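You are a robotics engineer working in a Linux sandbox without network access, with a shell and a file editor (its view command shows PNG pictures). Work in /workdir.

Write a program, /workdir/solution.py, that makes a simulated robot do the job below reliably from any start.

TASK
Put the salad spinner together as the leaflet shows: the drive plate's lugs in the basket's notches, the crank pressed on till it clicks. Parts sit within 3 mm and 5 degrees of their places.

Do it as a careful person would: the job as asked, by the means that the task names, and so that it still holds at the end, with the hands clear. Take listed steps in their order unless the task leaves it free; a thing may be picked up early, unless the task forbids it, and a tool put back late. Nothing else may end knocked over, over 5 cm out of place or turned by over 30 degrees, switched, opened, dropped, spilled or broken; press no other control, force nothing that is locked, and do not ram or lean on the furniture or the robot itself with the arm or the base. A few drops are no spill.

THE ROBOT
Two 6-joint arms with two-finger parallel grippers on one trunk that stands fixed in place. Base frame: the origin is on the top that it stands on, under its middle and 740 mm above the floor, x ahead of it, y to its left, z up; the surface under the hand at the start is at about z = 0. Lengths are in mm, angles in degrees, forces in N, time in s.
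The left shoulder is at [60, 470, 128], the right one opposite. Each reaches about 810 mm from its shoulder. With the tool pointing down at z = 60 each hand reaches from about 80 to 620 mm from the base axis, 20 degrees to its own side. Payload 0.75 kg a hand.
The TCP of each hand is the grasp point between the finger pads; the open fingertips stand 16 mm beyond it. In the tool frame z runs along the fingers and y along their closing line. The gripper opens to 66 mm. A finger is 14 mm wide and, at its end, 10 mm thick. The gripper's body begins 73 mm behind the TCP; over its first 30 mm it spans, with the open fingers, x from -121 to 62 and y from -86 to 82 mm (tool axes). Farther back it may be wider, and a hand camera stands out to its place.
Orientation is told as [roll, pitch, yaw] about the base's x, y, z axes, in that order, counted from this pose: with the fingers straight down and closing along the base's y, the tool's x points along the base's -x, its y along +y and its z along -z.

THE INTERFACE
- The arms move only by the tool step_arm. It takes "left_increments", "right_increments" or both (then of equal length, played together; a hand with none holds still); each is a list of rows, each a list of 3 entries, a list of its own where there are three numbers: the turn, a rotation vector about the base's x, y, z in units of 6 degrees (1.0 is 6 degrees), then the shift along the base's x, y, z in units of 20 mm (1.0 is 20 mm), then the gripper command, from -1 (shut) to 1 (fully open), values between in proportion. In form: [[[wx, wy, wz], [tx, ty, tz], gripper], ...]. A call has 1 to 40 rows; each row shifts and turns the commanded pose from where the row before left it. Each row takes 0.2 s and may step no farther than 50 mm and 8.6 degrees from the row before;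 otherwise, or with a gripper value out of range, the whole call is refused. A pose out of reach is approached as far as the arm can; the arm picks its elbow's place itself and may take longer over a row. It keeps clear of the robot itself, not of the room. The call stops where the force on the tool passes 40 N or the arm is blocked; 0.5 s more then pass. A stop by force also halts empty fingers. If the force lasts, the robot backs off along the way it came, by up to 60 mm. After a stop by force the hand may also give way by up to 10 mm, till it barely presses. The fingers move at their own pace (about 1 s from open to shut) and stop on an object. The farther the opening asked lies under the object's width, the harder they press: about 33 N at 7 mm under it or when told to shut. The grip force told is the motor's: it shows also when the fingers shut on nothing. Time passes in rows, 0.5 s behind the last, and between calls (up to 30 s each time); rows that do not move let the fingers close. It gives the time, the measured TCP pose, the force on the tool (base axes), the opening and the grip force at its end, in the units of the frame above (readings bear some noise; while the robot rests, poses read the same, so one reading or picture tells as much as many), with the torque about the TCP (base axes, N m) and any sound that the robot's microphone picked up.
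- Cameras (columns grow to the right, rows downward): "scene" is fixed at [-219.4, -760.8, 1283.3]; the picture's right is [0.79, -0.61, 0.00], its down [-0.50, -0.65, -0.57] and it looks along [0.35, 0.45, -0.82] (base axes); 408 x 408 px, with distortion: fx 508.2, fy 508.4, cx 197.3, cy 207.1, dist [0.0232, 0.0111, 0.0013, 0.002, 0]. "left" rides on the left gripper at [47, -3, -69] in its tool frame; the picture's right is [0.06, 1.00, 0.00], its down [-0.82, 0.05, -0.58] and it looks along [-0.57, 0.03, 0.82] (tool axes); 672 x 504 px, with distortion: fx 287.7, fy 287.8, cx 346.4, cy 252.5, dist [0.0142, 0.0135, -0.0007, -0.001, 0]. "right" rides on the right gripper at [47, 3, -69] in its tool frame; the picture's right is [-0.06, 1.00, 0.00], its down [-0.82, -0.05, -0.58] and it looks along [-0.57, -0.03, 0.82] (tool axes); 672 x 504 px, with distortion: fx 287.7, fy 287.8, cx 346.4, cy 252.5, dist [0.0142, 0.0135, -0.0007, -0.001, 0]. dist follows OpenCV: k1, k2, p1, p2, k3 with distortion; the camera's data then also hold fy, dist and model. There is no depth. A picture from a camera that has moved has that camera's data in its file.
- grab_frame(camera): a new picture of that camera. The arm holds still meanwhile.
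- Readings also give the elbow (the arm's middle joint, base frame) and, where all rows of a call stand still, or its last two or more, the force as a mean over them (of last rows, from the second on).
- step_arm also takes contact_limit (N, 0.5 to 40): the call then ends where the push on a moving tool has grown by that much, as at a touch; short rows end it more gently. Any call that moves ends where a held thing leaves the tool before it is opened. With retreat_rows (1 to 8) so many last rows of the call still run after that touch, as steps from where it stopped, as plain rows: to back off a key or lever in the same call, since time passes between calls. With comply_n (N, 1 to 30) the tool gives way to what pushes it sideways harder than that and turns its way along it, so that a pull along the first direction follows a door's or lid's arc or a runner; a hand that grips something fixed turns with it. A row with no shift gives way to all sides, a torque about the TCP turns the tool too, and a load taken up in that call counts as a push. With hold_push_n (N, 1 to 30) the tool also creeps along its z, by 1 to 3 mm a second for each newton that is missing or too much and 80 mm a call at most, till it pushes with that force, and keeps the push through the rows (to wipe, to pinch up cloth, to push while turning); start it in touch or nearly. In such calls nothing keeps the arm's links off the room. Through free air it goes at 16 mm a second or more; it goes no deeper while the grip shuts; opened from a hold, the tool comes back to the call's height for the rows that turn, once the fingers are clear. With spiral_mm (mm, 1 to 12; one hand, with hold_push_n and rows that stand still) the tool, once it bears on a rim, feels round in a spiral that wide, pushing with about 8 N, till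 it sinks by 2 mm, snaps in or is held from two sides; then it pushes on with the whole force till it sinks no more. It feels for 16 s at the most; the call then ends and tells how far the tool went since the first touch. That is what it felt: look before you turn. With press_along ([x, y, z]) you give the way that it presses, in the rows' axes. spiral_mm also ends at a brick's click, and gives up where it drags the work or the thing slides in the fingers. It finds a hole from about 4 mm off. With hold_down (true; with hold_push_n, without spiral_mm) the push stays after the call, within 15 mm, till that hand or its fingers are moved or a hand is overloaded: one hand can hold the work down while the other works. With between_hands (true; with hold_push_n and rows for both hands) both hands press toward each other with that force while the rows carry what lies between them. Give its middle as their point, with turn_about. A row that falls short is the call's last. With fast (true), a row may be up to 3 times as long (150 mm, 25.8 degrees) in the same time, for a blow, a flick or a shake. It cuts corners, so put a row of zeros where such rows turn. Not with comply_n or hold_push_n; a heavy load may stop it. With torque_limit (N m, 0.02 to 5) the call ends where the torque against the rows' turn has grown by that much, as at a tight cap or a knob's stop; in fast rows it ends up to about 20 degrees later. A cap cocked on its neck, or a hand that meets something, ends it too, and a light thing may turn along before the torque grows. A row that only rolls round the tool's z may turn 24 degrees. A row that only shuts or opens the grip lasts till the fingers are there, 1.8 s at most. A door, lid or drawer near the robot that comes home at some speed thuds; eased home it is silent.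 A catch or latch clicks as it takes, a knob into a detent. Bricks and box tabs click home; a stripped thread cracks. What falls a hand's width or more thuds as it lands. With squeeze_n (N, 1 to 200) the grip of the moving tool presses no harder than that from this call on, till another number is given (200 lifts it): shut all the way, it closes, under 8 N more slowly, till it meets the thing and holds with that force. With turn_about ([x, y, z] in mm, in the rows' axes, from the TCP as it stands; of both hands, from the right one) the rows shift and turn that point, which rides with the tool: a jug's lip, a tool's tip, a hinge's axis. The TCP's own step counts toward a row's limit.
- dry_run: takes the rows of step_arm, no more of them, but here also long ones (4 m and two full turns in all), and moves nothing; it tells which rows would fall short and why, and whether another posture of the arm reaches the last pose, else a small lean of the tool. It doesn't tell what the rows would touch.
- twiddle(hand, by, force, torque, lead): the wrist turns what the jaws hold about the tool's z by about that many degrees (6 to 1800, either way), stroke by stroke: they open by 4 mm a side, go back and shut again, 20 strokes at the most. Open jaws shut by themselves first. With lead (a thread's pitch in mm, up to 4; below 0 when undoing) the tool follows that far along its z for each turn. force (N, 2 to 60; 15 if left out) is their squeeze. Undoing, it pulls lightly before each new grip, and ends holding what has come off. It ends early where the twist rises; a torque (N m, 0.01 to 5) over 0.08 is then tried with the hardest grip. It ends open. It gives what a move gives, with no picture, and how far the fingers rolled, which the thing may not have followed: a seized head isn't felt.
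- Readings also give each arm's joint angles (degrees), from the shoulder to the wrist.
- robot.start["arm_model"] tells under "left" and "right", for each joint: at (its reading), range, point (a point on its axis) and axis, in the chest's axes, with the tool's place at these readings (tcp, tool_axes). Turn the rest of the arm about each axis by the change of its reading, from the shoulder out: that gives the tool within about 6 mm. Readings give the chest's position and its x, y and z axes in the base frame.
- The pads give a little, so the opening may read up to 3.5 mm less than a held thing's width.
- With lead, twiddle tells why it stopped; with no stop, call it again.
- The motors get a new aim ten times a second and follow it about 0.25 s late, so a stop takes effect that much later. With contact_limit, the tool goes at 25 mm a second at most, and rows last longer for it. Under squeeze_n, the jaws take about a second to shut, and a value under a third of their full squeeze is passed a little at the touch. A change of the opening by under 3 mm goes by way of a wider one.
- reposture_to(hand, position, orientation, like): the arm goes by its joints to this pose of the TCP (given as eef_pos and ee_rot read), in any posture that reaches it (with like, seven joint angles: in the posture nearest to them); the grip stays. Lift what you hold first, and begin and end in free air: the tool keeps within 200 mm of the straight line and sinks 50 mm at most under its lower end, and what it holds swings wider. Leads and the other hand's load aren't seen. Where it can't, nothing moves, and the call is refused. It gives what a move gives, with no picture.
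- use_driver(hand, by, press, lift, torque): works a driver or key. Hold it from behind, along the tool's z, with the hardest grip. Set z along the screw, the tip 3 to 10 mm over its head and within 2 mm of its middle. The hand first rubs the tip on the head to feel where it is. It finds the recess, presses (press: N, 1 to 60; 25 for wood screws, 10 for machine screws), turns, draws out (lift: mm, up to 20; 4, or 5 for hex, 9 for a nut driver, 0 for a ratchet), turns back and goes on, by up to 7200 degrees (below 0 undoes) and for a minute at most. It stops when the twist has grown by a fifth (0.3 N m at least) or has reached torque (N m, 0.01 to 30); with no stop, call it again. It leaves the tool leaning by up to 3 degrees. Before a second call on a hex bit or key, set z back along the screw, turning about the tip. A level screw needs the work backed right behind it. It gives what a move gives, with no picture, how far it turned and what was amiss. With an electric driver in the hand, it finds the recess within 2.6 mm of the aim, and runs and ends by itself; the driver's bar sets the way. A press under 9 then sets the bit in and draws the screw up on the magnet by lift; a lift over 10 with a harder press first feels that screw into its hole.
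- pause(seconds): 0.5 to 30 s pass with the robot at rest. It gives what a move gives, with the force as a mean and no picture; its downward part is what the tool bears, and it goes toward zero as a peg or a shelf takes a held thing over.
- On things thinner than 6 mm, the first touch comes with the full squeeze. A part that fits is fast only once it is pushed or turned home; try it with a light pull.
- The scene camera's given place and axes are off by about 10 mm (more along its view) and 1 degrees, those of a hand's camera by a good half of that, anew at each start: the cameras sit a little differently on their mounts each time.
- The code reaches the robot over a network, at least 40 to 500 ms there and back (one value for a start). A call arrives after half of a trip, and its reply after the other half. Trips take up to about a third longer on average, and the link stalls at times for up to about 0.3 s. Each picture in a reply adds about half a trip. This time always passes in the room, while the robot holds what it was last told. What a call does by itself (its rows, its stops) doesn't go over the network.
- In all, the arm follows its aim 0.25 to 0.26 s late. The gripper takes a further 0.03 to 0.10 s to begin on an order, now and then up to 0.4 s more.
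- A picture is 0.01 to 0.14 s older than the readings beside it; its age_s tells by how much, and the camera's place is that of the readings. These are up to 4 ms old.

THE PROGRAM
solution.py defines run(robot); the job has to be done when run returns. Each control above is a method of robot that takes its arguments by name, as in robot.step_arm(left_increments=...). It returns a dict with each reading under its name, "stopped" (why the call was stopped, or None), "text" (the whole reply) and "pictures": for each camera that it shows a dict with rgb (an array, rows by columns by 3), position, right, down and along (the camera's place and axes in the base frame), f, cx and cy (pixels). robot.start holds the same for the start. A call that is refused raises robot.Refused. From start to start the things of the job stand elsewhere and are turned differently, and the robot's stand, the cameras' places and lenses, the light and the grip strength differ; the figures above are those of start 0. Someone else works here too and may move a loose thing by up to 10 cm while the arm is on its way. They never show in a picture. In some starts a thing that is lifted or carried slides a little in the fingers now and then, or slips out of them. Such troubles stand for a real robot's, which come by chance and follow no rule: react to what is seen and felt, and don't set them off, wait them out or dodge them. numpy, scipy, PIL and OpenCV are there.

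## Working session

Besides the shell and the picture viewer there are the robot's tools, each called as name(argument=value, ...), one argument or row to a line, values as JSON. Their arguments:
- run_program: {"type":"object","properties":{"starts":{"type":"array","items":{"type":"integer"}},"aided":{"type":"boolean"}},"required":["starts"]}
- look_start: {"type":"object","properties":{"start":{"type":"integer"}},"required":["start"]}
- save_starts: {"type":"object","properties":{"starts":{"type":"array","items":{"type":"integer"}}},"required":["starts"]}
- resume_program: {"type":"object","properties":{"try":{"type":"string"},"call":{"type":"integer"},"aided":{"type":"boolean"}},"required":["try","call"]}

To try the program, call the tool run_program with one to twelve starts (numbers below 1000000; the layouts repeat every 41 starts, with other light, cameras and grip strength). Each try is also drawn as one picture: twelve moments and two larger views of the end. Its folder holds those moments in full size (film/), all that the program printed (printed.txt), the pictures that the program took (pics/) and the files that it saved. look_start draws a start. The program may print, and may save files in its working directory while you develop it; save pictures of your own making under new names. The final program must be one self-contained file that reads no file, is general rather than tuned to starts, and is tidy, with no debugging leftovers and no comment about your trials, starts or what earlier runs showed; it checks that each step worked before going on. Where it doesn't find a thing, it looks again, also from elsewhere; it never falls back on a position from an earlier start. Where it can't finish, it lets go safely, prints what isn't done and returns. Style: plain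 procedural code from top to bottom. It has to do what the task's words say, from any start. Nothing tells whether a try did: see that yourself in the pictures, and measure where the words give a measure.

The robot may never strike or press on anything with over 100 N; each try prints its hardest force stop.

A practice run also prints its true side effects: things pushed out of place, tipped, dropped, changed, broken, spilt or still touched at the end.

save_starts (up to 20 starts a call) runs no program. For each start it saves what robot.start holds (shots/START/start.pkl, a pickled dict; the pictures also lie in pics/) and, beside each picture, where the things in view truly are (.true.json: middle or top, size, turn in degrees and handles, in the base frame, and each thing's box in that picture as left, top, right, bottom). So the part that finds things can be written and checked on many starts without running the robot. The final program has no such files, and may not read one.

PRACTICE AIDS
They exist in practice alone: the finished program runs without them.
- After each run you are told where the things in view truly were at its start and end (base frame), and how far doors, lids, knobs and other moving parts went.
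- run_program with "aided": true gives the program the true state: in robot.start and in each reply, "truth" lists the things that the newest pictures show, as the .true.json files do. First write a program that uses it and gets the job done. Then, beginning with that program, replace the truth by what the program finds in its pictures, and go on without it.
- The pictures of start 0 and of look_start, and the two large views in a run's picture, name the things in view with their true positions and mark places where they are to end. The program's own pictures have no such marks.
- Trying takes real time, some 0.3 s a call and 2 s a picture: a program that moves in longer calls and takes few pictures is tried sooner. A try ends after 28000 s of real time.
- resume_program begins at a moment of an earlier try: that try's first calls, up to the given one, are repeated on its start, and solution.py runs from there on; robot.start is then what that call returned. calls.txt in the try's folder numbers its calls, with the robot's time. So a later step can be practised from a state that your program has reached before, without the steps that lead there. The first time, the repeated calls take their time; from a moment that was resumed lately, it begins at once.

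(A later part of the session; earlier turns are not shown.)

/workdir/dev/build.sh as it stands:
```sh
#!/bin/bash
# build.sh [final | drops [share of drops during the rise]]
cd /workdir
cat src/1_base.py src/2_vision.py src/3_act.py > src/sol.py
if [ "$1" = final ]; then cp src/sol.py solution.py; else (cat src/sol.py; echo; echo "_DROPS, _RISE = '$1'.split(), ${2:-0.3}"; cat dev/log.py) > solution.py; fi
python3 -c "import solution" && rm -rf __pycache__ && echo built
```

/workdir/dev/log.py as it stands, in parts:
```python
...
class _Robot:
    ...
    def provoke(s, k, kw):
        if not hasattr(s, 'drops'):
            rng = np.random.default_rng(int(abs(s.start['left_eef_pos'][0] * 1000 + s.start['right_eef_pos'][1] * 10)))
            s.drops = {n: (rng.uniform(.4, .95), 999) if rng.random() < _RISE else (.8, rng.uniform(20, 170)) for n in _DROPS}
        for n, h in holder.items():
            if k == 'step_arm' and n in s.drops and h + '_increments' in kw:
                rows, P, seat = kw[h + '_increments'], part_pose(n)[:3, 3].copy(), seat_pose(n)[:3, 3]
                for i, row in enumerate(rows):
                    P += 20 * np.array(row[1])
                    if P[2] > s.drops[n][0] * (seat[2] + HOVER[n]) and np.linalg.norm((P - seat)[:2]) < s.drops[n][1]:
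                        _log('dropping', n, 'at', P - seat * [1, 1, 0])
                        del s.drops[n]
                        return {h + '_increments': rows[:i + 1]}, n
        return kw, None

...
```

```bash
cd /workdir; sed -n 331,630p src/3_act.py; cat dev/lg.sh
```

```text
                return False
            centre_stack()
            return apart(before, part_pose(below)) < 25
    missing.add(below)
    return False


def centre_stack():
    """The parts in place move with the topmost."""
    top = part_pose(fitted[-1])
    for name in fitted[:-1]:
        pose = part_pose(name)
        if apart(pose, top) > 8:
            restart(name, frame(np.r_[top[:2, 3], pose[2, 3]], pose[:3, :3]), spread([3, 3, 1], 1))


def is_down(name):
    """Whether a part lies level and as low as on its seat."""
    pose = part_pose(name)
    return abs(pose[2, 3] - seat_pose(name)[2, 3]) < 2.5 and tilt_of(pose) < 2.5


def is_seated(name):
    if name == 'crank':
        return 'click' in events
    pose, seat = part_pose(name), seat_pose(name)
    in_notches = name != 'plate' or abs(wrapped(yaw_of(pose) - yaw_of(seat), 90)) < 5
    return is_down(name) and apart(pose, seat) < 4 and in_notches


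def is_on_stack(name):
    return apart(part_pose(name), part_pose('bowl')) < 90


# ---------------------------------------------------------------- handling

def has_moved(name, before, shift, turn):
    now = part_pose(name)
    axes = slice(0 if name == 'crank' else 2, 3)
    return (np.linalg.norm(now[:3, 3] - before[:3, 3]) > shift
            or np.abs(now[:3, axes] - before[:3, axes]).max() > np.radians(turn))


def close_in(robot, name, plan):
    """Bring the open fingers round a part by stages, looking at each whether it still lies as planned."""
    def grasp():
        tool = grasp_pose(name, part_pose(name), plan['heading'], plan['tilt'], plan['side'])
        return raised(tool, 5 * (name == 'basket' and is_on_stack(name)))

    hand, planned = plan['hand'], part_pose(name)
    reach(robot, hand, backed(grasp(), 95))
    for distance in (30, 0):
        if not glance(robot, hand, [name], [name]):
            missing.add(name)
        if name in missing or has_moved(name, planned, 20, 12):
            return False
        set_opening(robot, hand, 66 if distance else OPENING[name])
        if not settle(robot, hand, backed(grasp(), distance), 20 if distance else 10, 3 if distance else 1.5):
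            failed_grasps.append(grasp())
            return False
    before = part_pose(name)
    glance(robot, hand, [name], [name])
    if name in missing or has_moved(name, before, 8, 12):
        return False
    return np.linalg.norm(grasp()[:3, 3] - tool_pose(hand)[:3, 3]) < 2.5 or settle(robot, hand, grasp(), 6, 1.5)


def pick(robot, name, plan):
    """Grip a part and lift it a little."""
    hand = plan['hand']
    if close_in(robot, name, plan):
        pose = part_pose(name)
        set_opening(robot, hand, 0)
        if max(1.5, WIDTH[name] - 4) < opening[hand] < WIDTH[name] + 4:
            holder[name] = hand
            restart(name, pose, spread(3, 4))
            move(robot, hand, [raised(tool_pose(hand), 25)], 12)
        else:
            failed_grasps.append(tool_pose(hand))
    if name not in holder:
        withdraw(robot, hand, OPENING[name])
        return False
    fallen.discard(name)
    glance(robot, hand, [name])
    return True


def withdraw(robot, hand, width):
    """Open the fingers and draw them back off whatever they are at."""
    set_opening(robot, hand, width)
    tool = tool_pose(hand)
    if tool[2, 3] < 200:
        move(robot, hand, [backed(tool, 30), raised(backed(tool, 70), 20)], 15)
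    set_opening(robot, hand, 66)


def release(robot, name):
    hand = holder[name]
    move(robot, hand, [tool_pose(hand)])
    if name in holder:
        pose = part_pose(name)
        del holder[name]
        restart(name, pose, spread([2.5, 2.5, 4], 3))
        withdraw(robot, hand, 16 if name == 'basket' else OPENING[name])


def tool_for(name, goal, heading, turn_to_goal=False):
    """The tool's pose that holds the part level at the goal, about at this heading."""
    grasp = inverse(part_pose(name)) @ tool_pose(holder[name])
    turn = heading - heading_of(goal @ grasp)
    return goal @ frame(turn=about_z(90 * round(turn / 90) if turn_to_goal else turn)) @ grasp


def cruising_height(name, start, end):
    """The least height at which a part passes over what stands between two places."""
    way = np.linspace(start[:2], end[:2], 20)
    return max([BOARD + 24] + [
        height_range(other, part_pose(other))[1] + 16 for other in standing()
        if np.linalg.norm(way - part_pose(other)[:2, 3], axis=1).min() < RADIUS[name] + RADIUS[other] + 6])


def carry(robot, name, plan, short=0, height=0):
    """Carry the held part level and low toward its goal; stop so far short of it, and rise there."""
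    def heading_at(place):
        return bearing(place - SHOULDER[hand])

    hand, start, goal = holder[name], part_pose(name), plan['goal'][:3, 3]
    place = start[:3, 3]
    end = goal + unit((place - goal) * [1, 1, 0]) * min(short, apart(start, plan['goal']))
    low = max(cruising_height(name, place, end), place[2], 50 * (tilt_of(start) > 20))
    corners = [place] + [np.r_[corner[:2], z] for corner, z in ((place, low), (end, low), (end, max(low, height)))]
    first = wrapped(heading_of(tool_pose(hand)) - heading_at(place))
    last = wrapped(plan['last_heading'] - heading_at(goal))
    path = []
    if tilt_of(start) > 20:
        corners, first = corners[1:], last
        path = line(tool_pose(hand), raised(tool_pose(hand), low - place[2]), 20)
        origin = inverse(tool_pose(hand)) @ start[:, 3]
        for pose in swing(hand, path[-1], tool_for(name, frame(corners[0]), heading_at(place) + last)):
            path.append(frame(corners[0] - pose[:3, :3] @ origin[:3], pose[:3, :3]))
    lengths = np.r_[0, np.cumsum(np.linalg.norm(np.diff(corners, axis=0), axis=1) + 1e-3)]
    for share in np.linspace(0, 1, int(max(lengths[-1] / 22, abs(last - first) / 5)) + 2)[1:]:
        point = np.array([np.interp(share * lengths[-1], lengths, values) for values in np.transpose(corners)])
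        path.append(tool_for(name, frame(point), heading_at(point) + first + share * (last - first)))
    return follow(robot, hand, path) and name in holder


def look_at_load(robot, name):
    """Measure anew how the held part sits in the fingers, as it may have slid."""
    loosen(name, spread([1, .3, 1], [1, 2.5, 1]))
    return glance(robot, holder[name], [name])


def set_down(robot, name, plan):
    """Take the held part to the plan's free spot and leave it there."""
    hand = holder[name]
    if carry(robot, name, plan):
        look_at_load(robot, name)
        move(robot, hand, [tool_for(name, plan['goal'], plan['last_heading'])], 12)
    if name in holder:
        release(robot, name)


def put_back(robot, name, plan):
    """Set the held part down on the nearest free spot, after it could not be fitted."""
    hand, here = holder[name], part_pose(name)
    spots = free_spots(name) or [frame(np.r_[here[:2, 3], BOARD])]
    relative = plan['last_heading'] - bearing(plan['goal'][:3, 3] - SHOULDER[hand])
    plans = [dict(goal=spot, last_heading=bearing(spot[:3, 3] - SHOULDER[hand]) + share * wrapped(relative))
             for spot in spots for share in (0, 1)]
    set_down(robot, name, min(plans, key=lambda other: apart(here, other['goal']) / 100 + pose_cost(
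        hand, tool_for(name, other['goal'], other['last_heading']), [name], [arm_now(OTHER[hand])])))


def over_seat(name, plan, height):
    return tool_for(name, raised(seat_pose(name), height), plan['last_heading'], name == 'plate')


def seat_holds(robot, name, plan):
    """Whether the watching camera still finds the seat where it was planned, as far as it is in view."""
    glance(robot, OTHER[plan['hand']], [name, BELOW[name]], [BELOW[name]])
    centre_stack()
    return BELOW[name] not in missing and apart(seat_pose(name), plan['goal']) < 35


def align(robot, name, plan, height, tolerance):
    """Hold the part level over its seat, as both cameras see it."""
    hand = plan['hand']
    for turn in range(6):
        allowed = tolerance * (1 + turn / 3)
        if not settle(robot, hand, over_seat(name, plan, height), 25 if height == HOVER[name] else 15, allowed * .8):
            return False
        if name not in holder:
            return False
        seen = look_at_load(robot, name)
        if height == HOVER[name] or name == 'crank':
            if not seat_holds(robot, name, plan):
                return False
        seen |= glance(robot, OTHER[hand], [name])
        twist = difference(over_seat(name, plan, height), tool_pose(hand))[3:]
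        if seen and apart(part_pose(name), seat_pose(name)) < allowed and np.linalg.norm(twist) < 1.5 + turn / 3:
            return True
    return False


def press(robot, plan):
    """Press the crank down its shaft till it clicks; give up where it stands on the shaft's end."""
    events.discard('click')
    for height in (8, -4, -10, -16, -22):
        finished = move(robot, plan['hand'], [over_seat('crank', plan, height)], 4, pressing=True)
        if 'click' in events or 'crank' not in holder or not finished:
            break
        if height < 0 and part_pose('crank')[2, 3] > seat_pose('crank')[2, 3] + 11:
            break
    return 'click' in events


def lower(robot, name, plan):
    """Ease a part from over its seat down onto it."""
    if name == 'lid':
        settle(robot, plan['hand'], over_seat(name, plan, 16), 6, 2.5)
    if name in holder:
        move(robot, plan['hand'], [over_seat(name, plan, LET_GO[name])], 4, pressing=True)
    return True


def place(robot, name, plan):
    """Bring the held part over its seat and put it on; False where that could not be done."""
    if not carry(robot, name, plan, RADIUS[name] + 110, plan['goal'][2, 3] + HOVER[name]):
        return False
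    look_at_load(robot, name)
    for _ in range(3):
        if not (name in holder and seat_holds(robot, name, plan) and align(robot, name, plan, HOVER[name], 3)):
            break
        if align(robot, name, plan, ENTRY[name], 1.1):
            if press(robot, plan) if name == 'crank' else lower(robot, name, plan):
                return True
    return False


# ----------------------------------------------------------------- the job

def attempt(robot, name):
    """Take one go at a part: fit it, or set it down where it can be fitted from. False if nothing can be done."""
    if name in missing and not locate(robot, name):
        return False
    if is_seated(name):
        fitted.append(name)
        print(f'The {name} is in place.')
        return True
    if BELOW[name] in missing and not is_on_stack(name) and not locate(robot, BELOW[name]):
        return False
    centre_stack()
    start, seat = grasp_costs(name, part_pose(name), 90), grasp_costs(name, seat_pose(name), HOVER[name])
    plan = dict(cost=np.inf) if is_on_stack(name) else plan_carry(name, start, seat, name != 'plate')
    relay = plan_relay(name, start, seat) if plan['cost'] > 8 else dict(cost=np.inf)
    if min(plan['cost'], relay['cost']) > 120:
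        print(f'The {name} lies where no hand can take it.')
        return False
    if relay['cost'] + 6 < plan['cost']:
        plan = relay
        park(robot, OTHER[plan['hand']])
        if pick(robot, name, plan):
            set_down(robot, name, plan)
    elif watch(robot, name, plan) and pick(robot, name, plan):
        placed = place(robot, name, plan)
        if name in holder and placed:
            release(robot, name)
        elif name in holder:
            put_back(robot, name, plan)
    else:
        return True
    if name in missing:
        withdraw(robot, plan['hand'], 66)
    elif not glance(robot, OTHER[plan['hand']], [name]) | glance(robot, plan['hand'], [name]):
        missing.add(name)
    return True


def run(robot):
    take_readings(robot.start)
    for hand in HANDS:
        lag[hand], grip_order[hand] = np.zeros(6), 1.
        calibrate_camera(hand, robot.start['pictures'][hand])
    for hand in HANDS:
        view = develop(hand, robot.start['pictures'][hand])
        for name in PARTS:
            recognise(view, name, name in missing)
    survey(robot)
    if 'bowl' not in missing or locate(robot, 'bowl'):
        layout.extend(part_pose(name)[:3, 3] for name in standing())
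        for _ in range(40):
            if len(fitted) == len(PARTS) or not attempt(robot, PARTS[len(fitted)]):
                break
    for hand in HANDS:
        park(robot, hand)
    if len(fitted) < len(PARTS):
        print('Not done:', ', '.join(PARTS[len(fitted):]))
#!/bin/bash
# lg.sh run from to : compact log
awk -v a=${2:-0} -v b=${3:-9999} '$1>=a && $1<=b' /workdir/runs/$1/log.txt | grep -v '< withdraw\|< release\|< park\|< place\|< carry\|< survey' | sed -E 's/ +/ /g; s/ [0-9.]+s$//; s/^ ?([0-9]+) [0-9.]+ /\1 /; s/([0-9]\.[0-9])[0-9]{3,}/\1/g' | cut -c1-230
```

```bash
cd /workdir; sed -i "s/if not hasattr(s, 'drops'):/if 'drops' not in s.__dict__:/" dev/log.py; dev/build.sh; tail -c 300 solution.py
```

```text
built
    raise
    finally:
        for h in HANDS:
            _log(h, 'errors', state[SLOT[h]])
        for n in anchor:
            _log('END', n, _p(part_pose(n)), _t(n))
        _log('cpu', _time.process_time())
        _pk.dump((_L['calls'], _L['fits'], mount, told_mount), open('calls.pkl', 'wb'))
```

run_program(
  starts=[24],
  aided=true,
)

```text
start 24: the program ran to its end; ended at 346 s after 218 calls; force stops 0; side effects: none; picture: runs/020_start24/film.png
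truly, at the start (base frame, mm): spinner bowl middle [235.0, 63.0, 43.0], turned -85.0 degrees; spinner basket middle [153.0, 260.0, 51.0], turned -88.0 degrees; drive plate middle [268.0, -139.0, 31.0], turned -103.0 degrees; spinner lid middle [283.0, -383.0, 29.0], turned 72.0 degrees; spinner crank middle [189.0, 402.0, 27.0], turned -168.0 degrees; salad spinner leaflet middle [528.0, 77.0, 133.0], turned -85.0 degrees; blue cutting board middle [273.0, -249.0, 4.0], turned -93.0 degrees; cream cutting board middle [261.0, 331.0, 4.0], turned -88.0 degrees
truly, at the end (base frame, mm): spinner bowl middle [235.0, 63.0, 43.0], turned -85.0 degrees; spinner basket middle [235.0, 64.0, 51.0], turned -12.0 degrees; spinner lid middle [234.0, 64.0, 99.0], turned 78.0 degrees; spinner crank middle [244.0, 37.0, 140.0], turned -160.0 degrees; grater housing middle [320.0, -560.0, 76.0], turned -90.0 degrees; cream cutting board middle [261.0, 331.0, 4.0], turned -88.0 degrees; blue cutting board middle [273.0, -249.0, 4.0], turned -93.0 degrees; grater crank middle [206.0, -545.0, 12.0], turned 162.0 degrees; cheese grater leaflet middle [544.0, -690.0, 133.0], turned -90.0 degrees; salad spinner leaflet middle [528.0, 77.0, 133.0], turned -85.0 degrees
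The basket has slipped out of the fingers.
The basket is in place.
The plate is in place.
The lid is in place.
The crank is in place.
```

View /workdir/runs/020_start24/film.png

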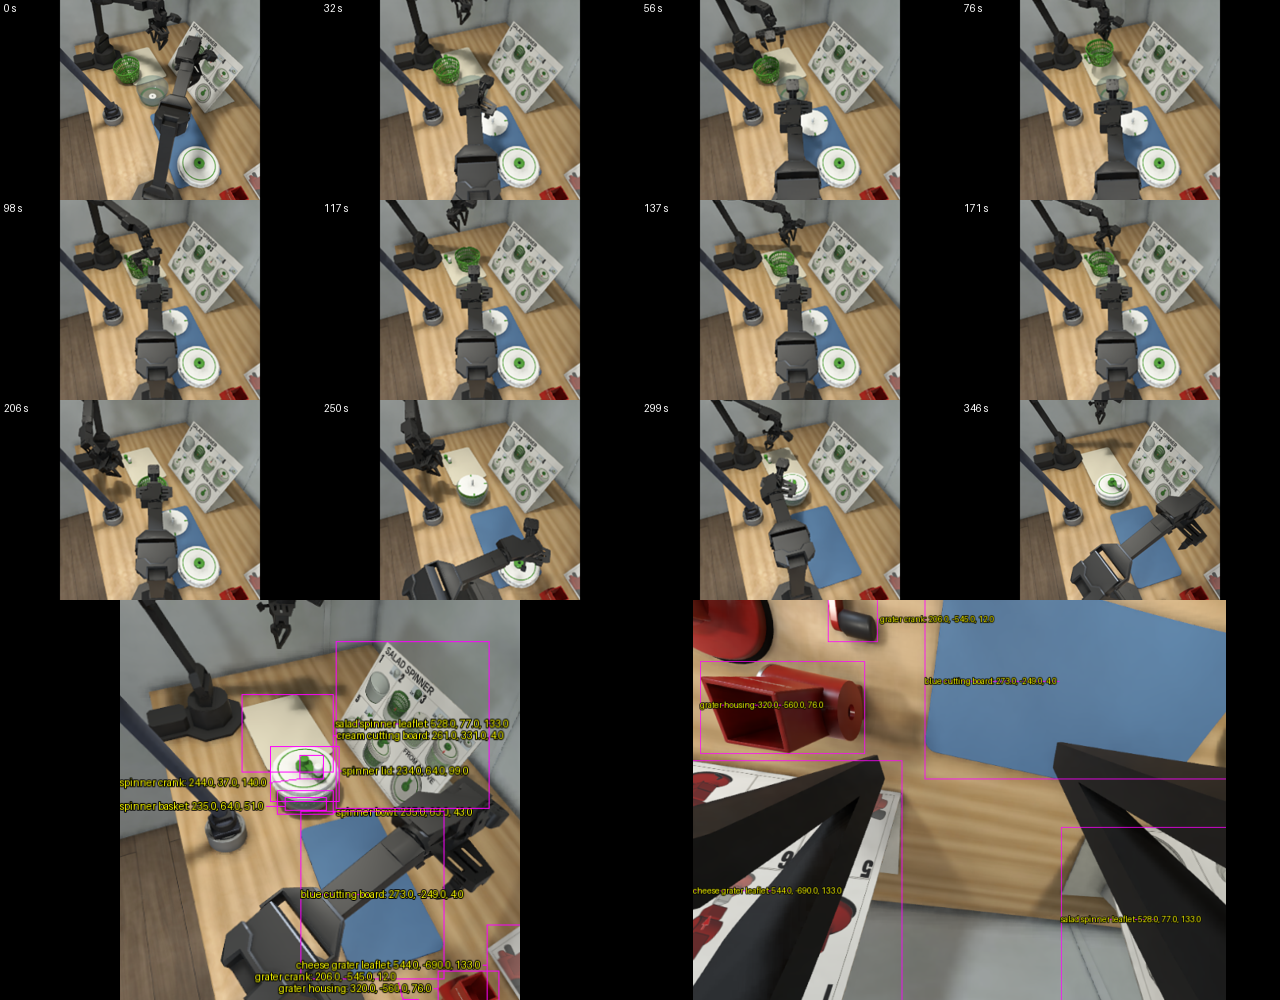

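```bash
cd /workdir; dev/lg.sh 020_start24 0 120 | grep -v '^[0-9]* \. ' | cut -c1-190
```

```text
0 SEE left bowl detect 0.83/120 (227.3 69.0 -0.0 y-0.0 t0.0) TRUE(235 63 0 y-85 t0)
0 not left basket detect 0.05/147 TRUE(153 260 -2 y-88 t7)
0 not left plate detect 0.18/70 TRUE(268 -139 8 y-103 t0)
0 not left lid detect 0.21/91 TRUE(283 -383 8 y72 t0)
0 not left crank detect 0.27/62 TRUE(183 429 8 y-168 t0)
0 not right bowl track 0.00/13 TRUE(235 63 0 y-85 t0)
0 SEE right plate detect 0.87/79 (277.4 -152.0 6.1 y-10.4 t2.9) TRUE(268 -139 8 y-103 t0)
0 not right lid detect 0.10/97 TRUE(283 -383 8 y72 t0)
0 not right crank detect 0.33/58 TRUE(183 429 8 y-168 t0)
2 SEE left bowl track 0.71/126 miss [ 1.1 -2.4 -1.5 0.4 -1. -0.6] chi 2 (232.6 63.5 -0.0 y0.0 t0.0) TRUE(235 63 0 y-85 t0)
2 not left basket detect 0.13/79 TRUE(153 260 -2 y-88 t7)
2 SEE left plate track 0.88/108 miss [-16.4 11.8 1. 2.8 1.3 -3.6] chi 2 (273.2 -137.5 7.3 y-12.6 t0.1) TRUE(268 -139 8 y-103 t0)
2 not left lid detect 0.63/260 TRUE(283 -383 8 y72 t0)
2 not left crank detect 0.27/89 TRUE(183 429 8 y-168 t0)
4 SEE left bowl track 0.80/180 miss [-0.4 0.8 -0.3 -0.3 -0.1 -0.2] chi 1 (239.8 66.3 -0.0 y0.0 t0.0) TRUE(235 63 0 y-85 t0)
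4 SEE left basket detect 0.77/286 (162.5 262.9 7.7 y91.7 t7.2) TRUE(153 260 -2 y-88 t7)
4 SEE left plate track 0.74/34 miss [ 0.4 0.5 -0.5 -0.5 0.3 0.6] chi 0 (272.7 -137.0 7.2 y-12.6 t0.2) TRUE(268 -139 8 y-103 t0)
4 not left lid detect 0.40/202 TRUE(283 -383 8 y72 t0)
4 SEE left crank detect 0.78/84 (185.4 438.6 -3.9 y-77.1 t2.7) TRUE(183 429 8 y-168 t0)
6 SEE left bowl track 0.78/168 miss [-0.6 0. -0.6 -0.2 0. -0.5] chi 1 (239.4 65.8 -0.0 y0.0 t0.0) TRUE(235 63 0 y-85 t0)
6 SEE left basket track 0.76/262 miss [ 0.1 -0.1 -0.2 0.1 -0.2 -0. ] chi 0 (162.3 262.3 7.6 y91.7 t7.3) TRUE(153 260 -2 y-88 t7)
6 SEE left plate track 0.86/74 miss [ 0.3 1.1 0.8 0.2 -0.3 0.2] chi 0 (273.0 -137.0 7.4 y-12.5 t0.2) TRUE(268 -139 8 y-103 t0)
6 not left lid detect 0.34/127 TRUE(283 -383 8 y72 t0)
6 SEE left crank track 0.80/83 miss [ 0. -3.2 5.4 -0.3 0. -0.2] chi 1 (185.7 435.4 0.3 y-77.2 t2.4) TRUE(183 429 8 y-168 t0)
8 SEE right bowl track 0.50/32 miss [-0.5 -0.5 -0.7 0.1 -0.8 -1.2] chi 0 (239.7 65.5 -0.0 y0.0 t0.0) TRUE(235 63 0 y-85 t0)
8 not right basket track 0.00/0 TRUE(153 260 -2 y-88 t7)
8 SEE right plate track 0.91/121 miss [-0.5 0.4 0.1 -0.2 0. -0.3] chi 1 (271.7 -136.9 7.7 y-12.7 t0.2) TRUE(268 -139 8 y-103 t0)
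8 not right lid detect 0.03/103 TRUE(283 -383 8 y72 t0)
8 not right crank track 0.00/0 TRUE(183 429 8 y-168 t0)
10 SEE right bowl track 0.84/65 miss [-0.7 1. 1.1 0.4 0.1 0.1] chi 0 (238.8 65.7 -0.0 y0.0 t0.0) TRUE(235 63 0 y-85 t0)
10 not right basket track 0.00/0 TRUE(153 260 -2 y-88 t7)
10 SEE right plate track 0.91/126 miss [ 0.6 0.2 0.7 -0.1 -0.1 0.1] chi 1 (272.2 -137.1 7.9 y-12.7 t0.1) TRUE(268 -139 8 y-103 t0)
10 SEE right lid detect 0.88/204 (287.9 -382.6 4.4 y-3.0 t0.5) TRUE(283 -383 8 y72 t0)
10 not right crank track 0.00/0 TRUE(183 429 8 y-168 t0)
12 SEE right bowl track 0.66/23 miss [ 0.1 -1. 0.2 0.7 0.8 0.1] chi 0 (239.3 65.2 -0.0 y0.0 t0.0) TRUE(235 63 0 y-85 t0)
12 not right basket track 0.00/0 TRUE(153 260 -2 y-88 t7)
12 SEE right plate track 0.91/115 miss [ 0.2 -0.2 0.6 -0.1 -0.1 -0. ] chi 0 (272.3 -137.2 8.0 y-12.7 t0.1) TRUE(268 -139 8 y-103 t0)
12 SEE right lid track 0.94/192 miss [ -0.3 0.2 0.4 -0.2 0.2 -27.8] chi 1 (287.9 -382.5 4.3 y-3.8 t0.4) TRUE(283 -383 8 y72 t0)
12 not right crank track 0.00/0 TRUE(183 429 8 y-168 t0)
12 attempt basket
12 < is_seated False basket (162.5 261.9 7.4 y91.6 t7.3) seat (239.3 65.2 7.0 y0.0 t0.0) TRUE(153 260 -2 y-88 t7) below TRUE(235 63 0 y-85 t0) cpu 0.0
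12 watch basket
14 SEE right bowl track 0.61/94 miss [ 1.5 -0.9 0.2 0. 0.3 -0. ] chi 1 (239.4 65.0 -0.0 y-0.0 t0.0) TRUE(235 63 0 y-85 t0)
14 < watch True cpu 0.5
14 pick basket
14 close_in PLAN cost=0.3 hand=left tilt=6.0 side=1.0 heading=256.6 last_heading=255.0 goal (239.3 65.2 7.0 y0.0 t0.0)
16 SEE left basket track 0.87/291 miss [ 0.9 -0.8 0.3 -0.1 -0.2 -0. ] chi 0 (162.7 261.7 7.4 y91.6 t7.4) TRUE(153 260 -2 y-88 t7)
18 SEE left basket track 0.81/205 miss [-0. -0.5 0.1 0.1 0.1 -0.1] chi 1 (162.5 261.5 7.2 y91.6 t7.3) TRUE(153 260 -2 y-88 t7)
21 SEE left basket track 0.67/126 miss [ 0.3 -0. 0.3 0.1 -0.1 0. ] chi 0 (162.5 261.5 7.2 y91.6 t7.3) TRUE(153 260 -2 y-88 t7)
21 < close_in True cpu 0.7
24 SEE left basket track 0.72/90 miss [-0.4 -2.5 -1. -0.6 -0.1 4.4] chi 2 (162.5 260.6 30.2 y95.8 t7.2) TRUE(153 259 21 y-87 t8)
24 < pick True cpu 1.1
24 place basket
24 carry basket 186 101.9
26 SEE left basket track 0.83/91 miss [ 0.2 -0. -0.5 -0.2 0. -2.9] chi 5 (171.7 237.3 99.0 y93.8 t0.3) TRUE(167 236 99 y-87 t0)
27 SEE right basket track 0.79/59 miss [-0.2 -2.5 0.3 -0.1 -0.8 0. ] chi 2 (172.2 237.4 99.0 y93.7 t0.2) TRUE(167 236 99 y-87 t0)
27 SEE right bowl track 0.51/88 miss [ 0.1 -0.5 0.3 -0.1 -0.1 -0.1] chi 0 (239.2 64.8 -0.0 y-0.0 t0.1) TRUE(235 63 0 y-85 t0)
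27 align basket 95.0 3
30 SEE left basket track 0.80/92 miss [ 0.3 -0.1 -0.3 -0.1 0. -0. ] chi 1 (239.4 67.0 98.3 y91.4 t0.6) TRUE(234 65 98 y-89 t1)
31 SEE right basket track 0.82/79 miss [-1.3 -1. -0.4 -0. -0.7 -0.1] chi 3 (238.1 65.6 97.7 y91.4 t0.4) TRUE(234 65 98 y-89 t1)
31 not right bowl track 0.42/67 detect 0.38/82 TRUE(235 63 0 y-85 t0)
31 < align False cpu 1.4
31 put_back basket
31 set_down basket
31 carry basket
33 SEE left basket track 0.81/91 miss [ 0.2 0.2 0.1 -0.1 0.1 -0.2] chi 0 (240.1 264.5 105.9 y147.7 t1.1) TRUE(236 263 106 y-32 t1)
34 release basket
38 < set_down None cpu 0.1
38 < put_back None cpu 0.1
39 SEE right basket track 0.66/139 miss [ 1.9 4.9 -5.4 1. -0.7 -0.9] chi 3 (235.6 269.1 6.0 y146.5 t1.2) TRUE(232 269 8 y-33 t0)
40 SEE left basket track 0.84/266 miss [-1. 0.9 0.7 -0.8 0.6 0.5] chi 3 (234.9 269.5 6.2 y146.8 t0.4) TRUE(232 269 8 y-33 t0)
40 < attempt True cpu 5.5
40 attempt basket
40 < is_seated False basket (234.9 269.5 6.2 y146.8 t0.4) seat (238.3 63.6 7.0 y0.0 t0.0) TRUE(232 269 8 y-33 t0) below TRUE(235 63 0 y-85 t0) cpu 0.0
40 locate bowl
42 SEE left bowl detect 0.70/217 (238.3 63.2 0.0 y-0.0 t0.0) TRUE(235 63 0 y-85 t0)
44 SEE left bowl track 0.69/237 miss [ 0. -0.4 -0.4 -0.1 -0.1 0.4] chi 0 (238.3 63.1 -0.0 y-0.0 t0.0) TRUE(235 63 0 y-85 t0)
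44 < locate True cpu 2.0
44 watch basket
46 SEE right bowl track 0.60/140 miss [ 0.1 1.3 0.3 0.2 -0.4 -0.1] chi 1 (238.0 63.5 -0.0 y-0.0 t0.0) TRUE(235 63 0 y-85 t0)
46 < watch True cpu 0.4
46 pick basket
46 close_in PLAN cost=0.0 hand=left tilt=14.0 side=1.0 heading=296.8 last_heading=300.0 goal (238.3 63.1 7.0 y-0.0 t0.0)
48 SEE left basket track 0.90/272 miss [-0.4 0.7 0.4 0.1 -0.1 0.2] chi 1 (234.3 269.8 6.3 y146.9 t0.4) TRUE(232 269 8 y-33 t0)
50 SEE left basket track 0.88/190 miss [-0.2 -0.4 0.2 -0.2 0.1 -0. ] chi 1 (234.2 269.6 6.4 y146.9 t0.4) TRUE(232 269 8 y-33 t0)
53 SEE left basket track 0.79/122 miss [-0.1 -0.2 0.6 0. -0.1 0.1] chi 1 (234.1 269.5 6.6 y146.9 t0.3) TRUE(232 269 8 y-33 t0)
53 < close_in True cpu 0.4
56 SEE left basket track 0.74/80 miss [ 1.2 -2.3 -0.6 0.2 -0.1 1.5] chi 1 (233.0 268.1 31.7 y148.5 t0.5) TRUE(231 268 33 y-31 t0)
56 < pick True cpu 0.5
56 place basket
56 carry basket 186 101.9
59 < attempt True cpu 4.3
59 attempt basket
59 locate basket
61 SEE left basket detect 0.87/442 (295.4 309.3 7.3 y-13.5 t0.2) TRUE(292 309 8 y-13 t0)
63 SEE left basket track 0.89/329 miss [-0.8 -0.2 -1. 0.1 -0.1 0. ] chi 1 (295.1 309.0 6.8 y-13.4 t0.2) TRUE(292 309 8 y-13 t0)
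63 < locate True cpu 4.0
63 < is_seated False basket (295.1 309.0 6.8 y-13.4 t0.2) seat (237.8 63.3 7.0 y-0.0 t0.0) TRUE(292 309 8 y-13 t0) below TRUE(235 63 0 y-85 t0) cpu 0.0
63 watch basket
65 SEE right bowl track 0.79/142 miss [-0.2 0.1 -0.5 -0.2 -0.2 0. ] chi 1 (237.7 63.4 -0.0 y-0.0 t0.0) TRUE(235 63 0 y-85 t0)
65 < watch True cpu 0.1
65 pick basket
65 close_in PLAN cost=0.0 hand=left tilt=14.0 side=1.0 heading=316.6 last_heading=315.0 goal (237.8 63.3 7.0 y-0.0 t0.0)
67 SEE left basket track 0.89/271 miss [-0.5 0.7 -0.3 0.2 -0.2 0.2] chi 1 (294.7 309.1 6.7 y-13.3 t0.3) TRUE(292 309 8 y-13 t0)
69 not left basket track 0.14/46 detect 0.31/63 TRUE(246 283 8 y-13 t0)
69 < close_in False cpu 4.1
72 < pick False cpu 4.1
72 < attempt True cpu 9.8
72 attempt basket
72 locate basket
74 SEE left basket detect 0.74/370 (248.4 284.0 6.0 y166.7 t0.2) TRUE(246 283 8 y-13 t0)
76 SEE left basket track 0.88/324 miss [-0.1 -1. 0.5 0. -0. -0.1] chi 1 (248.3 283.3 6.4 y166.6 t0.2) TRUE(246 283 8 y-13 t0)
76 < locate True cpu 8.4
76 < is_seated False basket (248.3 283.3 6.4 y166.6 t0.2) seat (237.6 63.4 7.0 y-0.0 t0.0) TRUE(246 283 8 y-13 t0) below TRUE(235 63 0 y-85 t0) cpu 0.0
76 watch basket
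78 SEE right bowl track 0.81/141 miss [-0.2 -0.2 0.1 -0.2 -0.1 -0.1] chi 0 (237.5 63.4 -0.0 y-0.0 t0.0) TRUE(235 63 0 y-85 t0)
78 < watch True cpu 0.1
78 pick basket
78 close_in PLAN cost=0.0 hand=left tilt=14.0 side=1.0 heading=301.6 last_heading=300.0 goal (237.6 63.4 7.0 y-0.0 t0.0)
80 SEE left basket track 0.88/275 miss [ 0.1 0.2 0.1 0.2 -0.2 0.1] chi 1 (248.3 283.4 6.5 y166.7 t0.3) TRUE(246 283 8 y-13 t0)
82 SEE left basket track 0.89/191 miss [-0.2 -0.6 -0. -0.2 -0. -0. ] chi 1 (248.2 283.1 6.4 y166.7 t0.2) TRUE(246 283 8 y-13 t0)
85 SEE left basket track 0.81/114 miss [ 0.2 -0.3 0.1 -0. 0. -0.1] chi 0 (248.3 283.0 6.5 y166.7 t0.2) TRUE(246 283 8 y-13 t0)
85 < close_in True cpu 0.4
88 SEE left basket track 0.78/81 miss [-0.2 -2.6 -0.4 0.1 0.2 1.3] chi 1 (247.2 281.4 29.4 y168.0 t0.7) TRUE(246 281 30 y-12 t0)
88 < pick True cpu 0.5
88 place basket
88 carry basket 186 101.9
90 SEE left basket track 0.82/82 miss [ 0.1 -0. -0.4 -0.1 -0. 0.1] chi 0 (248.1 250.1 102.2 y-176.4 t0.4) TRUE(245 250 103 y4 t1)
91 SEE right basket track 0.82/76 miss [ 0.8 1.8 1. 0.1 -0.2 0. ] chi 2 (248.7 250.0 103.1 y-176.4 t0.6) TRUE(245 250 103 y4 t1)
91 SEE right bowl track 0.73/143 miss [ 0.1 0.3 -0.2 -0. -0.1 0.1] chi 0 (237.5 62.8 -0.1 y-0.0 t0.0) TRUE(235 63 0 y-85 t0)
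91 align basket 95.0 3
93 SEE left basket track 0.81/82 miss [ 0.1 0. -0.3 0.1 -0. 0. ] chi 0 (239.0 63.7 96.8 y167.2 t0.7) TRUE(236 64 96 y-13 t1)
94 SEE right basket track 0.81/102 miss [-0.1 1.2 -0.5 0.4 -0.4 0.1] chi 2 (238.9 64.3 96.5 y167.3 t0.9) TRUE(236 64 97 y-13 t1)
94 SEE right bowl track 0.63/103 miss [ 0.1 0.2 -0.3 0.2 -0.3 0. ] chi 1 (237.5 62.7 -0.1 y-0.0 t0.0) TRUE(235 63 0 y-85 t0)
95 SEE right basket track 0.82/102 miss [ 0.2 0.1 0.2 0.1 -0.2 0. ] chi 1 (238.9 64.3 96.7 y167.3 t1.0) TRUE(236 64 97 y-13 t1)
95 < align True cpu 0.7
95 align basket 20.0 1.1
99 SEE left basket track 0.79/84 miss [ 0.1 -0.1 -0.3 -0. 0.2 -0.1] chi 0 (236.4 64.7 26.2 y166.9 t0.5) TRUE(234 65 26 y-13 t0)
100 SEE right basket track 0.83/218 miss [ 0.3 -0.2 0.2 -0. -0.5 0.1] chi 1 (236.7 64.5 26.4 y167.0 t0.3) TRUE(234 65 26 y-13 t0)
102 SEE left basket track 0.78/84 miss [ 0. -0.1 -0.1 -0.1 0.2 -0.1] chi 0 (237.1 64.0 26.7 y167.1 t0.4) TRUE(235 65 27 y-13 t0)
103 SEE right basket track 0.84/220 miss [-0.1 -0. -0. 0. -0.4 -0.1] chi 1 (237.0 64.0 26.7 y167.1 t0.2) TRUE(235 65 27 y-13 t0)
103 < align True cpu 0.5
103 lower basket
104 < lower True cpu 0.0
104 release basket
109 SEE right basket track 0.78/237 miss [ 0.9 -0.2 -3.3 -0.6 0.2 -0. ] chi 1 (237.4 63.1 6.6 y167.1 t0.1) TRUE(235 64 7 y-13 t0)
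110 SEE left basket track 0.85/274 miss [ 0.4 0.2 0.2 0.3 -0.2 0.2] chi 1 (237.4 63.1 6.6 y167.2 t0.1) TRUE(235 64 7 y-13 t0)
110 < attempt True cpu 12.4
110 attempt basket
110 < is_seated True basket (237.4 63.1 6.6 y167.2 t0.1) seat (237.2 62.7 6.9 y-0.0 t0.0) TRUE(235 64 7 y-13 t0) below TRUE(235 63 0 y-85 t0) cpu 0.0
110 < attempt True cpu 0.0
110 attempt plate
110 < is_seated False plate (270.1 -139.0 8.6 y-12.8 t0.1) seat (237.3 63.0 89.6 y167.2 t0.0) TRUE(268 -139 8 y-103 t0) below TRUE(235 64 7 y-13 t0) cpu 0.0
110 watch plate
112 SEE left basket track 0.75/225 miss [ 0.9 -1.8 -0.4 -0.2 -0.2 0.1] chi 2 (237.4 62.8 6.6 y167.3 t0.1) TRUE(235 64 7 y-13 t0)
112 < watch True cpu 0.4
112 pick plate
112 close_in PLAN cost=0.0 hand=right tilt=14.0 side=0.0 heading=77.2 last_heading=437.2 goal (237.3 63.0 89.6 y167.2 t0.0)
114 SEE right plate track 0.89/104 miss [-0.5 0.6 0.2 -0.1 0. -0. ] chi 1 (269.9 -139.0 8.6 y-12.9 t0.1) TRUE(268 -139 8 y-103 t0)
116 SEE right plate track 0.88/89 miss [ 0.3 0.2 0.4 -0.2 0. -0.1] chi 1 (270.0 -139.0 8.6 y-12.9 t0.1) TRUE(268 -139 8 y-103 t0)
```

```bash
cd /workdir; python3 dev/rl.py /tmp/a.png 2 020_start24:31:bowl 020_start24:27:bowl 020_start24:14:bowl 020_start24:94:bowl; dev/lg.sh 020_start24 117 300 | grep -v '^[0-9]* \. ' | grep -v 'SEE' | cut -c1-170
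```

```text
121 < close_in True cpu 0.3
124 < pick True cpu 0.4
124 place plate
124 carry plate 186 127.5
127 align plate 38.0 3
131 < align True cpu 0.7
131 align plate 10.0 1.1
136 < align True cpu 0.2
136 lower plate
137 < lower True cpu 0.0
137 release plate
143 < attempt True cpu 3.1
143 attempt plate
143 < is_seated True plate (238.7 63.7 90.4 y-12.3 t0.3) seat (237.7 63.2 89.6 y167.4 t0.0) TRUE(236 64 90 y-102 t0) below TRUE(235 64 7 y-12 t0) cpu 0.0
143 < attempt True cpu 0.0
143 attempt lid
143 < is_seated False lid (285.2 -384.4 6.1 y-3.6 t0.5) seat (238.9 63.8 77.9 y-12.3 t0.0) TRUE(283 -383 8 y72 t0) below TRUE(236 64 90 y-102 t0) cpu 0.0
143 watch lid
145 < watch True cpu 0.7
145 pick lid
145 close_in PLAN cost=0.4 hand=right tilt=14.0 side=0.0 heading=56.4 last_heading=62.7 goal (238.9 63.8 77.9 y-12.3 t0.0)
153 < close_in True cpu 0.4
156 < pick True cpu 0.5
156 place lid
156 carry lid 201 147.8
159 align lid 70.0 3
164 < align True cpu 0.8
164 align lid 42.0 1.1
168 < align True cpu 0.3
168 lower lid
171 < lower True cpu 0.0
171 release lid
176 < attempt True cpu 3.7
176 attempt lid
176 < is_seated True lid (239.0 64.2 77.0 y4.2 t0.0) seat (239.7 64.5 77.6 y-12.3 t0.0) TRUE(234 64 78 y78 t0) below TRUE(234 64 90 y-102 t0) cpu 0.0
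176 < attempt True cpu 0.0
176 attempt crank
176 < is_seated False crank (185.3 434.1 0.1 y-77.3 t2.4) seat (239.0 64.2 120.5 y4.2 t0.0) TRUE(183 429 8 y-168 t0) below TRUE(234 64 78 y78 t0) cpu 0.0
176 plan_relay crank
176 < plan_relay PLAN cost=12.0 hand=left tilt=-18.0 side=0.0 heading=-32.3 last_heading=330.0 goal (238.2 343.5 8.0 y0.0 t0.0) cpu 2.7
176 watch crank
178 < watch True cpu 0.5
178 pick crank
178 close_in PLAN cost=11.8 hand=left tilt=-18.0 side=0.0 heading=-32.3 last_heading=334.2 goal (239.0 64.2 120.5 y4.2 t0.0)
185 < close_in True cpu 0.6
188 < pick True cpu 0.7
188 place crank
188 carry crank 177.1 155.5
191 align crank 35.0 3
193 not left crank track 0.00/13 TRUE(235 64 152 y-161 t1)
195 < align True cpu 0.3
195 align crank 19.0 1.1
199 not left crank track 0.00/13 TRUE(236 66 139 y-160 t2)
205 not left crank track 0.00/13 TRUE(235 65 141 y-160 t2)
207 < align True cpu 1.0
210 < press True cpu 0.0
210 release crank
216 < attempt True cpu 6.6
216 attempt crank
216 < is_seated True crank (238.2 62.4 120.7 y-68.6 t0.5) seat (238.6 64.5 120.2 y4.2 t0.0) TRUE(235 63 121 y-160 t0) below TRUE(234 64 78 y78 t0) cpu 0.0
216 < attempt True cpu 0.0
216 park left
217 park right
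218 left errors [ 0.6 -0.1 0.3 -1.6 -0.7 -3.6 0. -0. -0. 0. -0. -0. 0. 0.4 -1.1 -0. -0.2 -0. ]
218 right errors [-0.6 -0.5 0. 1.8 -0.6 2. 0. -0. 0. 0. 0. -0. 0.3 -0.5 -0.4 -0.4 0.1 0.2]
218 END bowl (238.2 63.3 -0.1 y-0.0 t0.0) TRUE(235 63 0 y-85 t0)
218 END plate (239.3 64.6 90.0 y-12.3 t0.3) TRUE(235 63 90 y-102 t0)
218 END basket (238.5 63.9 6.4 y167.5 t0.1) TRUE(235 64 7 y-12 t0)
218 END crank (238.2 62.4 120.7 y-68.6 t0.5) TRUE(235 63 121 y-160 t0)
218 END lid (238.6 64.4 76.7 y4.2 t0.1) TRUE(234 64 78 y78 t0)
218 cpu 63.9
```

View /tmp/a.png

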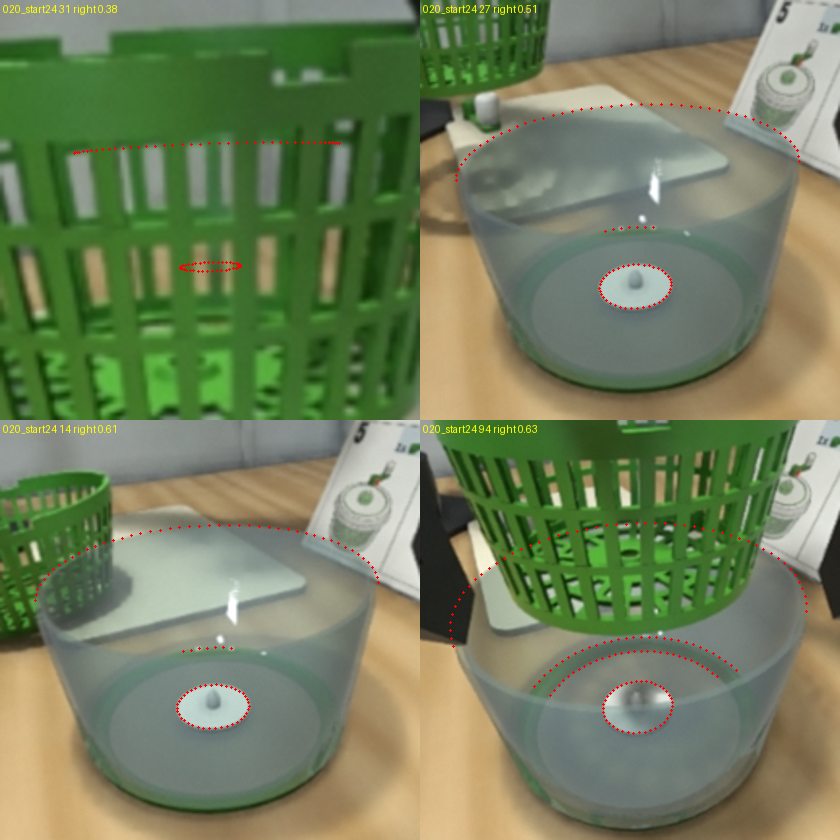

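```bash
cd /workdir; cat dev/rl.py; cat dev/sum.py | head -30; ls runs/020_start24 runs/020_start24/pics | head -12
```

```text
import sys,glob,pickle,os,importlib
sys.path.insert(0,'/workdir/src')
import numpy as np, cv2
from PIL import Image, ImageDraw
np.set_printoptions(precision=1,suppress=True,linewidth=190)
def load(run):
    d=f'/workdir/runs/{run}'
    calls,fits,mount,tm=pickle.load(open(d+'/calls.pkl','rb'))
    files=sorted([f for f in glob.glob(d+'/pics/*.png') if not os.path.basename(f).startswith('000')],key=lambda f:int(os.path.basename(f).split('_')[0]))
    pics={}; k=0
    for i,(name,kw,rep) in enumerate(calls):
        if name=='grab_frame':
            assert kw['camera'] in files[k],(i,files[k])
            pics[i]=files[k]; k+=1
    return calls,fits,mount,tm,pics
def picture(run_data,i,hand=None):
    calls,fits,mount,tm,pics=run_data
    if i==0:
        f=os.path.dirname(next(iter(pics.values())))+f'/000_{hand}.png'
    else:
        hand=calls[i][1]['camera']; f=pics[i]
    return hand,dict(calls[i][2]['pictures'][hand],rgb=np.array(Image.open(f).convert('RGB')))
def overlay(S,p,name,pose,half=None,N=420,edges=None,label='',col=(255,0,0)):
    if edges is None: edges=np.vstack(S.MODELS[name](S.inverse(pose)[:3,3]))
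    px=S.pixels(p,S.carried(pose,edges[:,:3]))
    c=(px.min(0)+px.max(0))/2
    half=half or max(np.ptp(px,axis=0).max()/2+20,40)
    x0,y0=int(c[0]-half),int(c[1]-half); w=int(2*half)
    im=Image.fromarray(p['rgb']).crop((x0,y0,x0+w,y0+w)).resize((N,N),Image.BICUBIC)
    d=ImageDraw.Draw(im)
    for (x,y) in (px+.5-[x0,y0])*N/w: d.ellipse((x-1,y-1,x+1,y+1),fill=col)
    im=im.rotate(180); ImageDraw.Draw(im).text((3,3),label,fill=(255,255,0))
    return im
def sheet(ims,cols,out):
    w,h=ims[0].size
    M=Image.new('RGB',(w*cols,h*((len(ims)+cols-1)//cols)))
    for i,im in enumerate(ims): M.paste(im,(w*(i%cols),h*(i//cols)))
    M.save(out)
if __name__=='__main__':
    # rl.py out cols run:call[:part] ...
    import sol as S
    ims=[]; cache={}
    for a in sys.argv[3:]:
        a=a.split(':'); D=cache.get(a[0]) or cache.setdefault(a[0],load(a[0])); i=int(a[1])
        h,p=picture(D,i,a[3] if len(a)>3 else None)
        if len(a)>2 and a[2]:
            f=[f for f in D[1] if f[0]==i and f[2]==a[2] and f[1]==h][-1]
            ims.append(overlay(S,p,a[2],f[4],label=f'{a[0]} {i} {h} {f[5]:.2f}'))
        else:
            im=Image.fromarray(p['rgb']).rotate(180); ImageDraw.Draw(im).text((3,3),f'{a[0]} {i} {h}',fill=(255,255,0)); ims.append(im)
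    sheet(ims,int(sys.argv[2]),sys.argv[1])
import sys,glob,re,numpy as np,collections
Q=collections.defaultdict(list)
for d in sorted(sum([glob.glob(f'/workdir/runs/{a}*') for a in sys.argv[1:]],[])):
    for l in open(d+'/log.txt'):
        m=re.search(r'(SEE|not) (\w+) (\w+) track ([\d.]+)/(\d+)',l)
        if m and int(m[5])>40: Q[m[3]].append(float(m[4]))
for k,v in Q.items(): print(k,len(v),np.round(np.percentile(v,[1,5,10,25,50,90]),2))
runs/020_start24:
calls.pkl
calls.txt
film
film.png
log.txt
pics
printed.txt
solution.py

runs/020_start24/pics:
000_left.json
```

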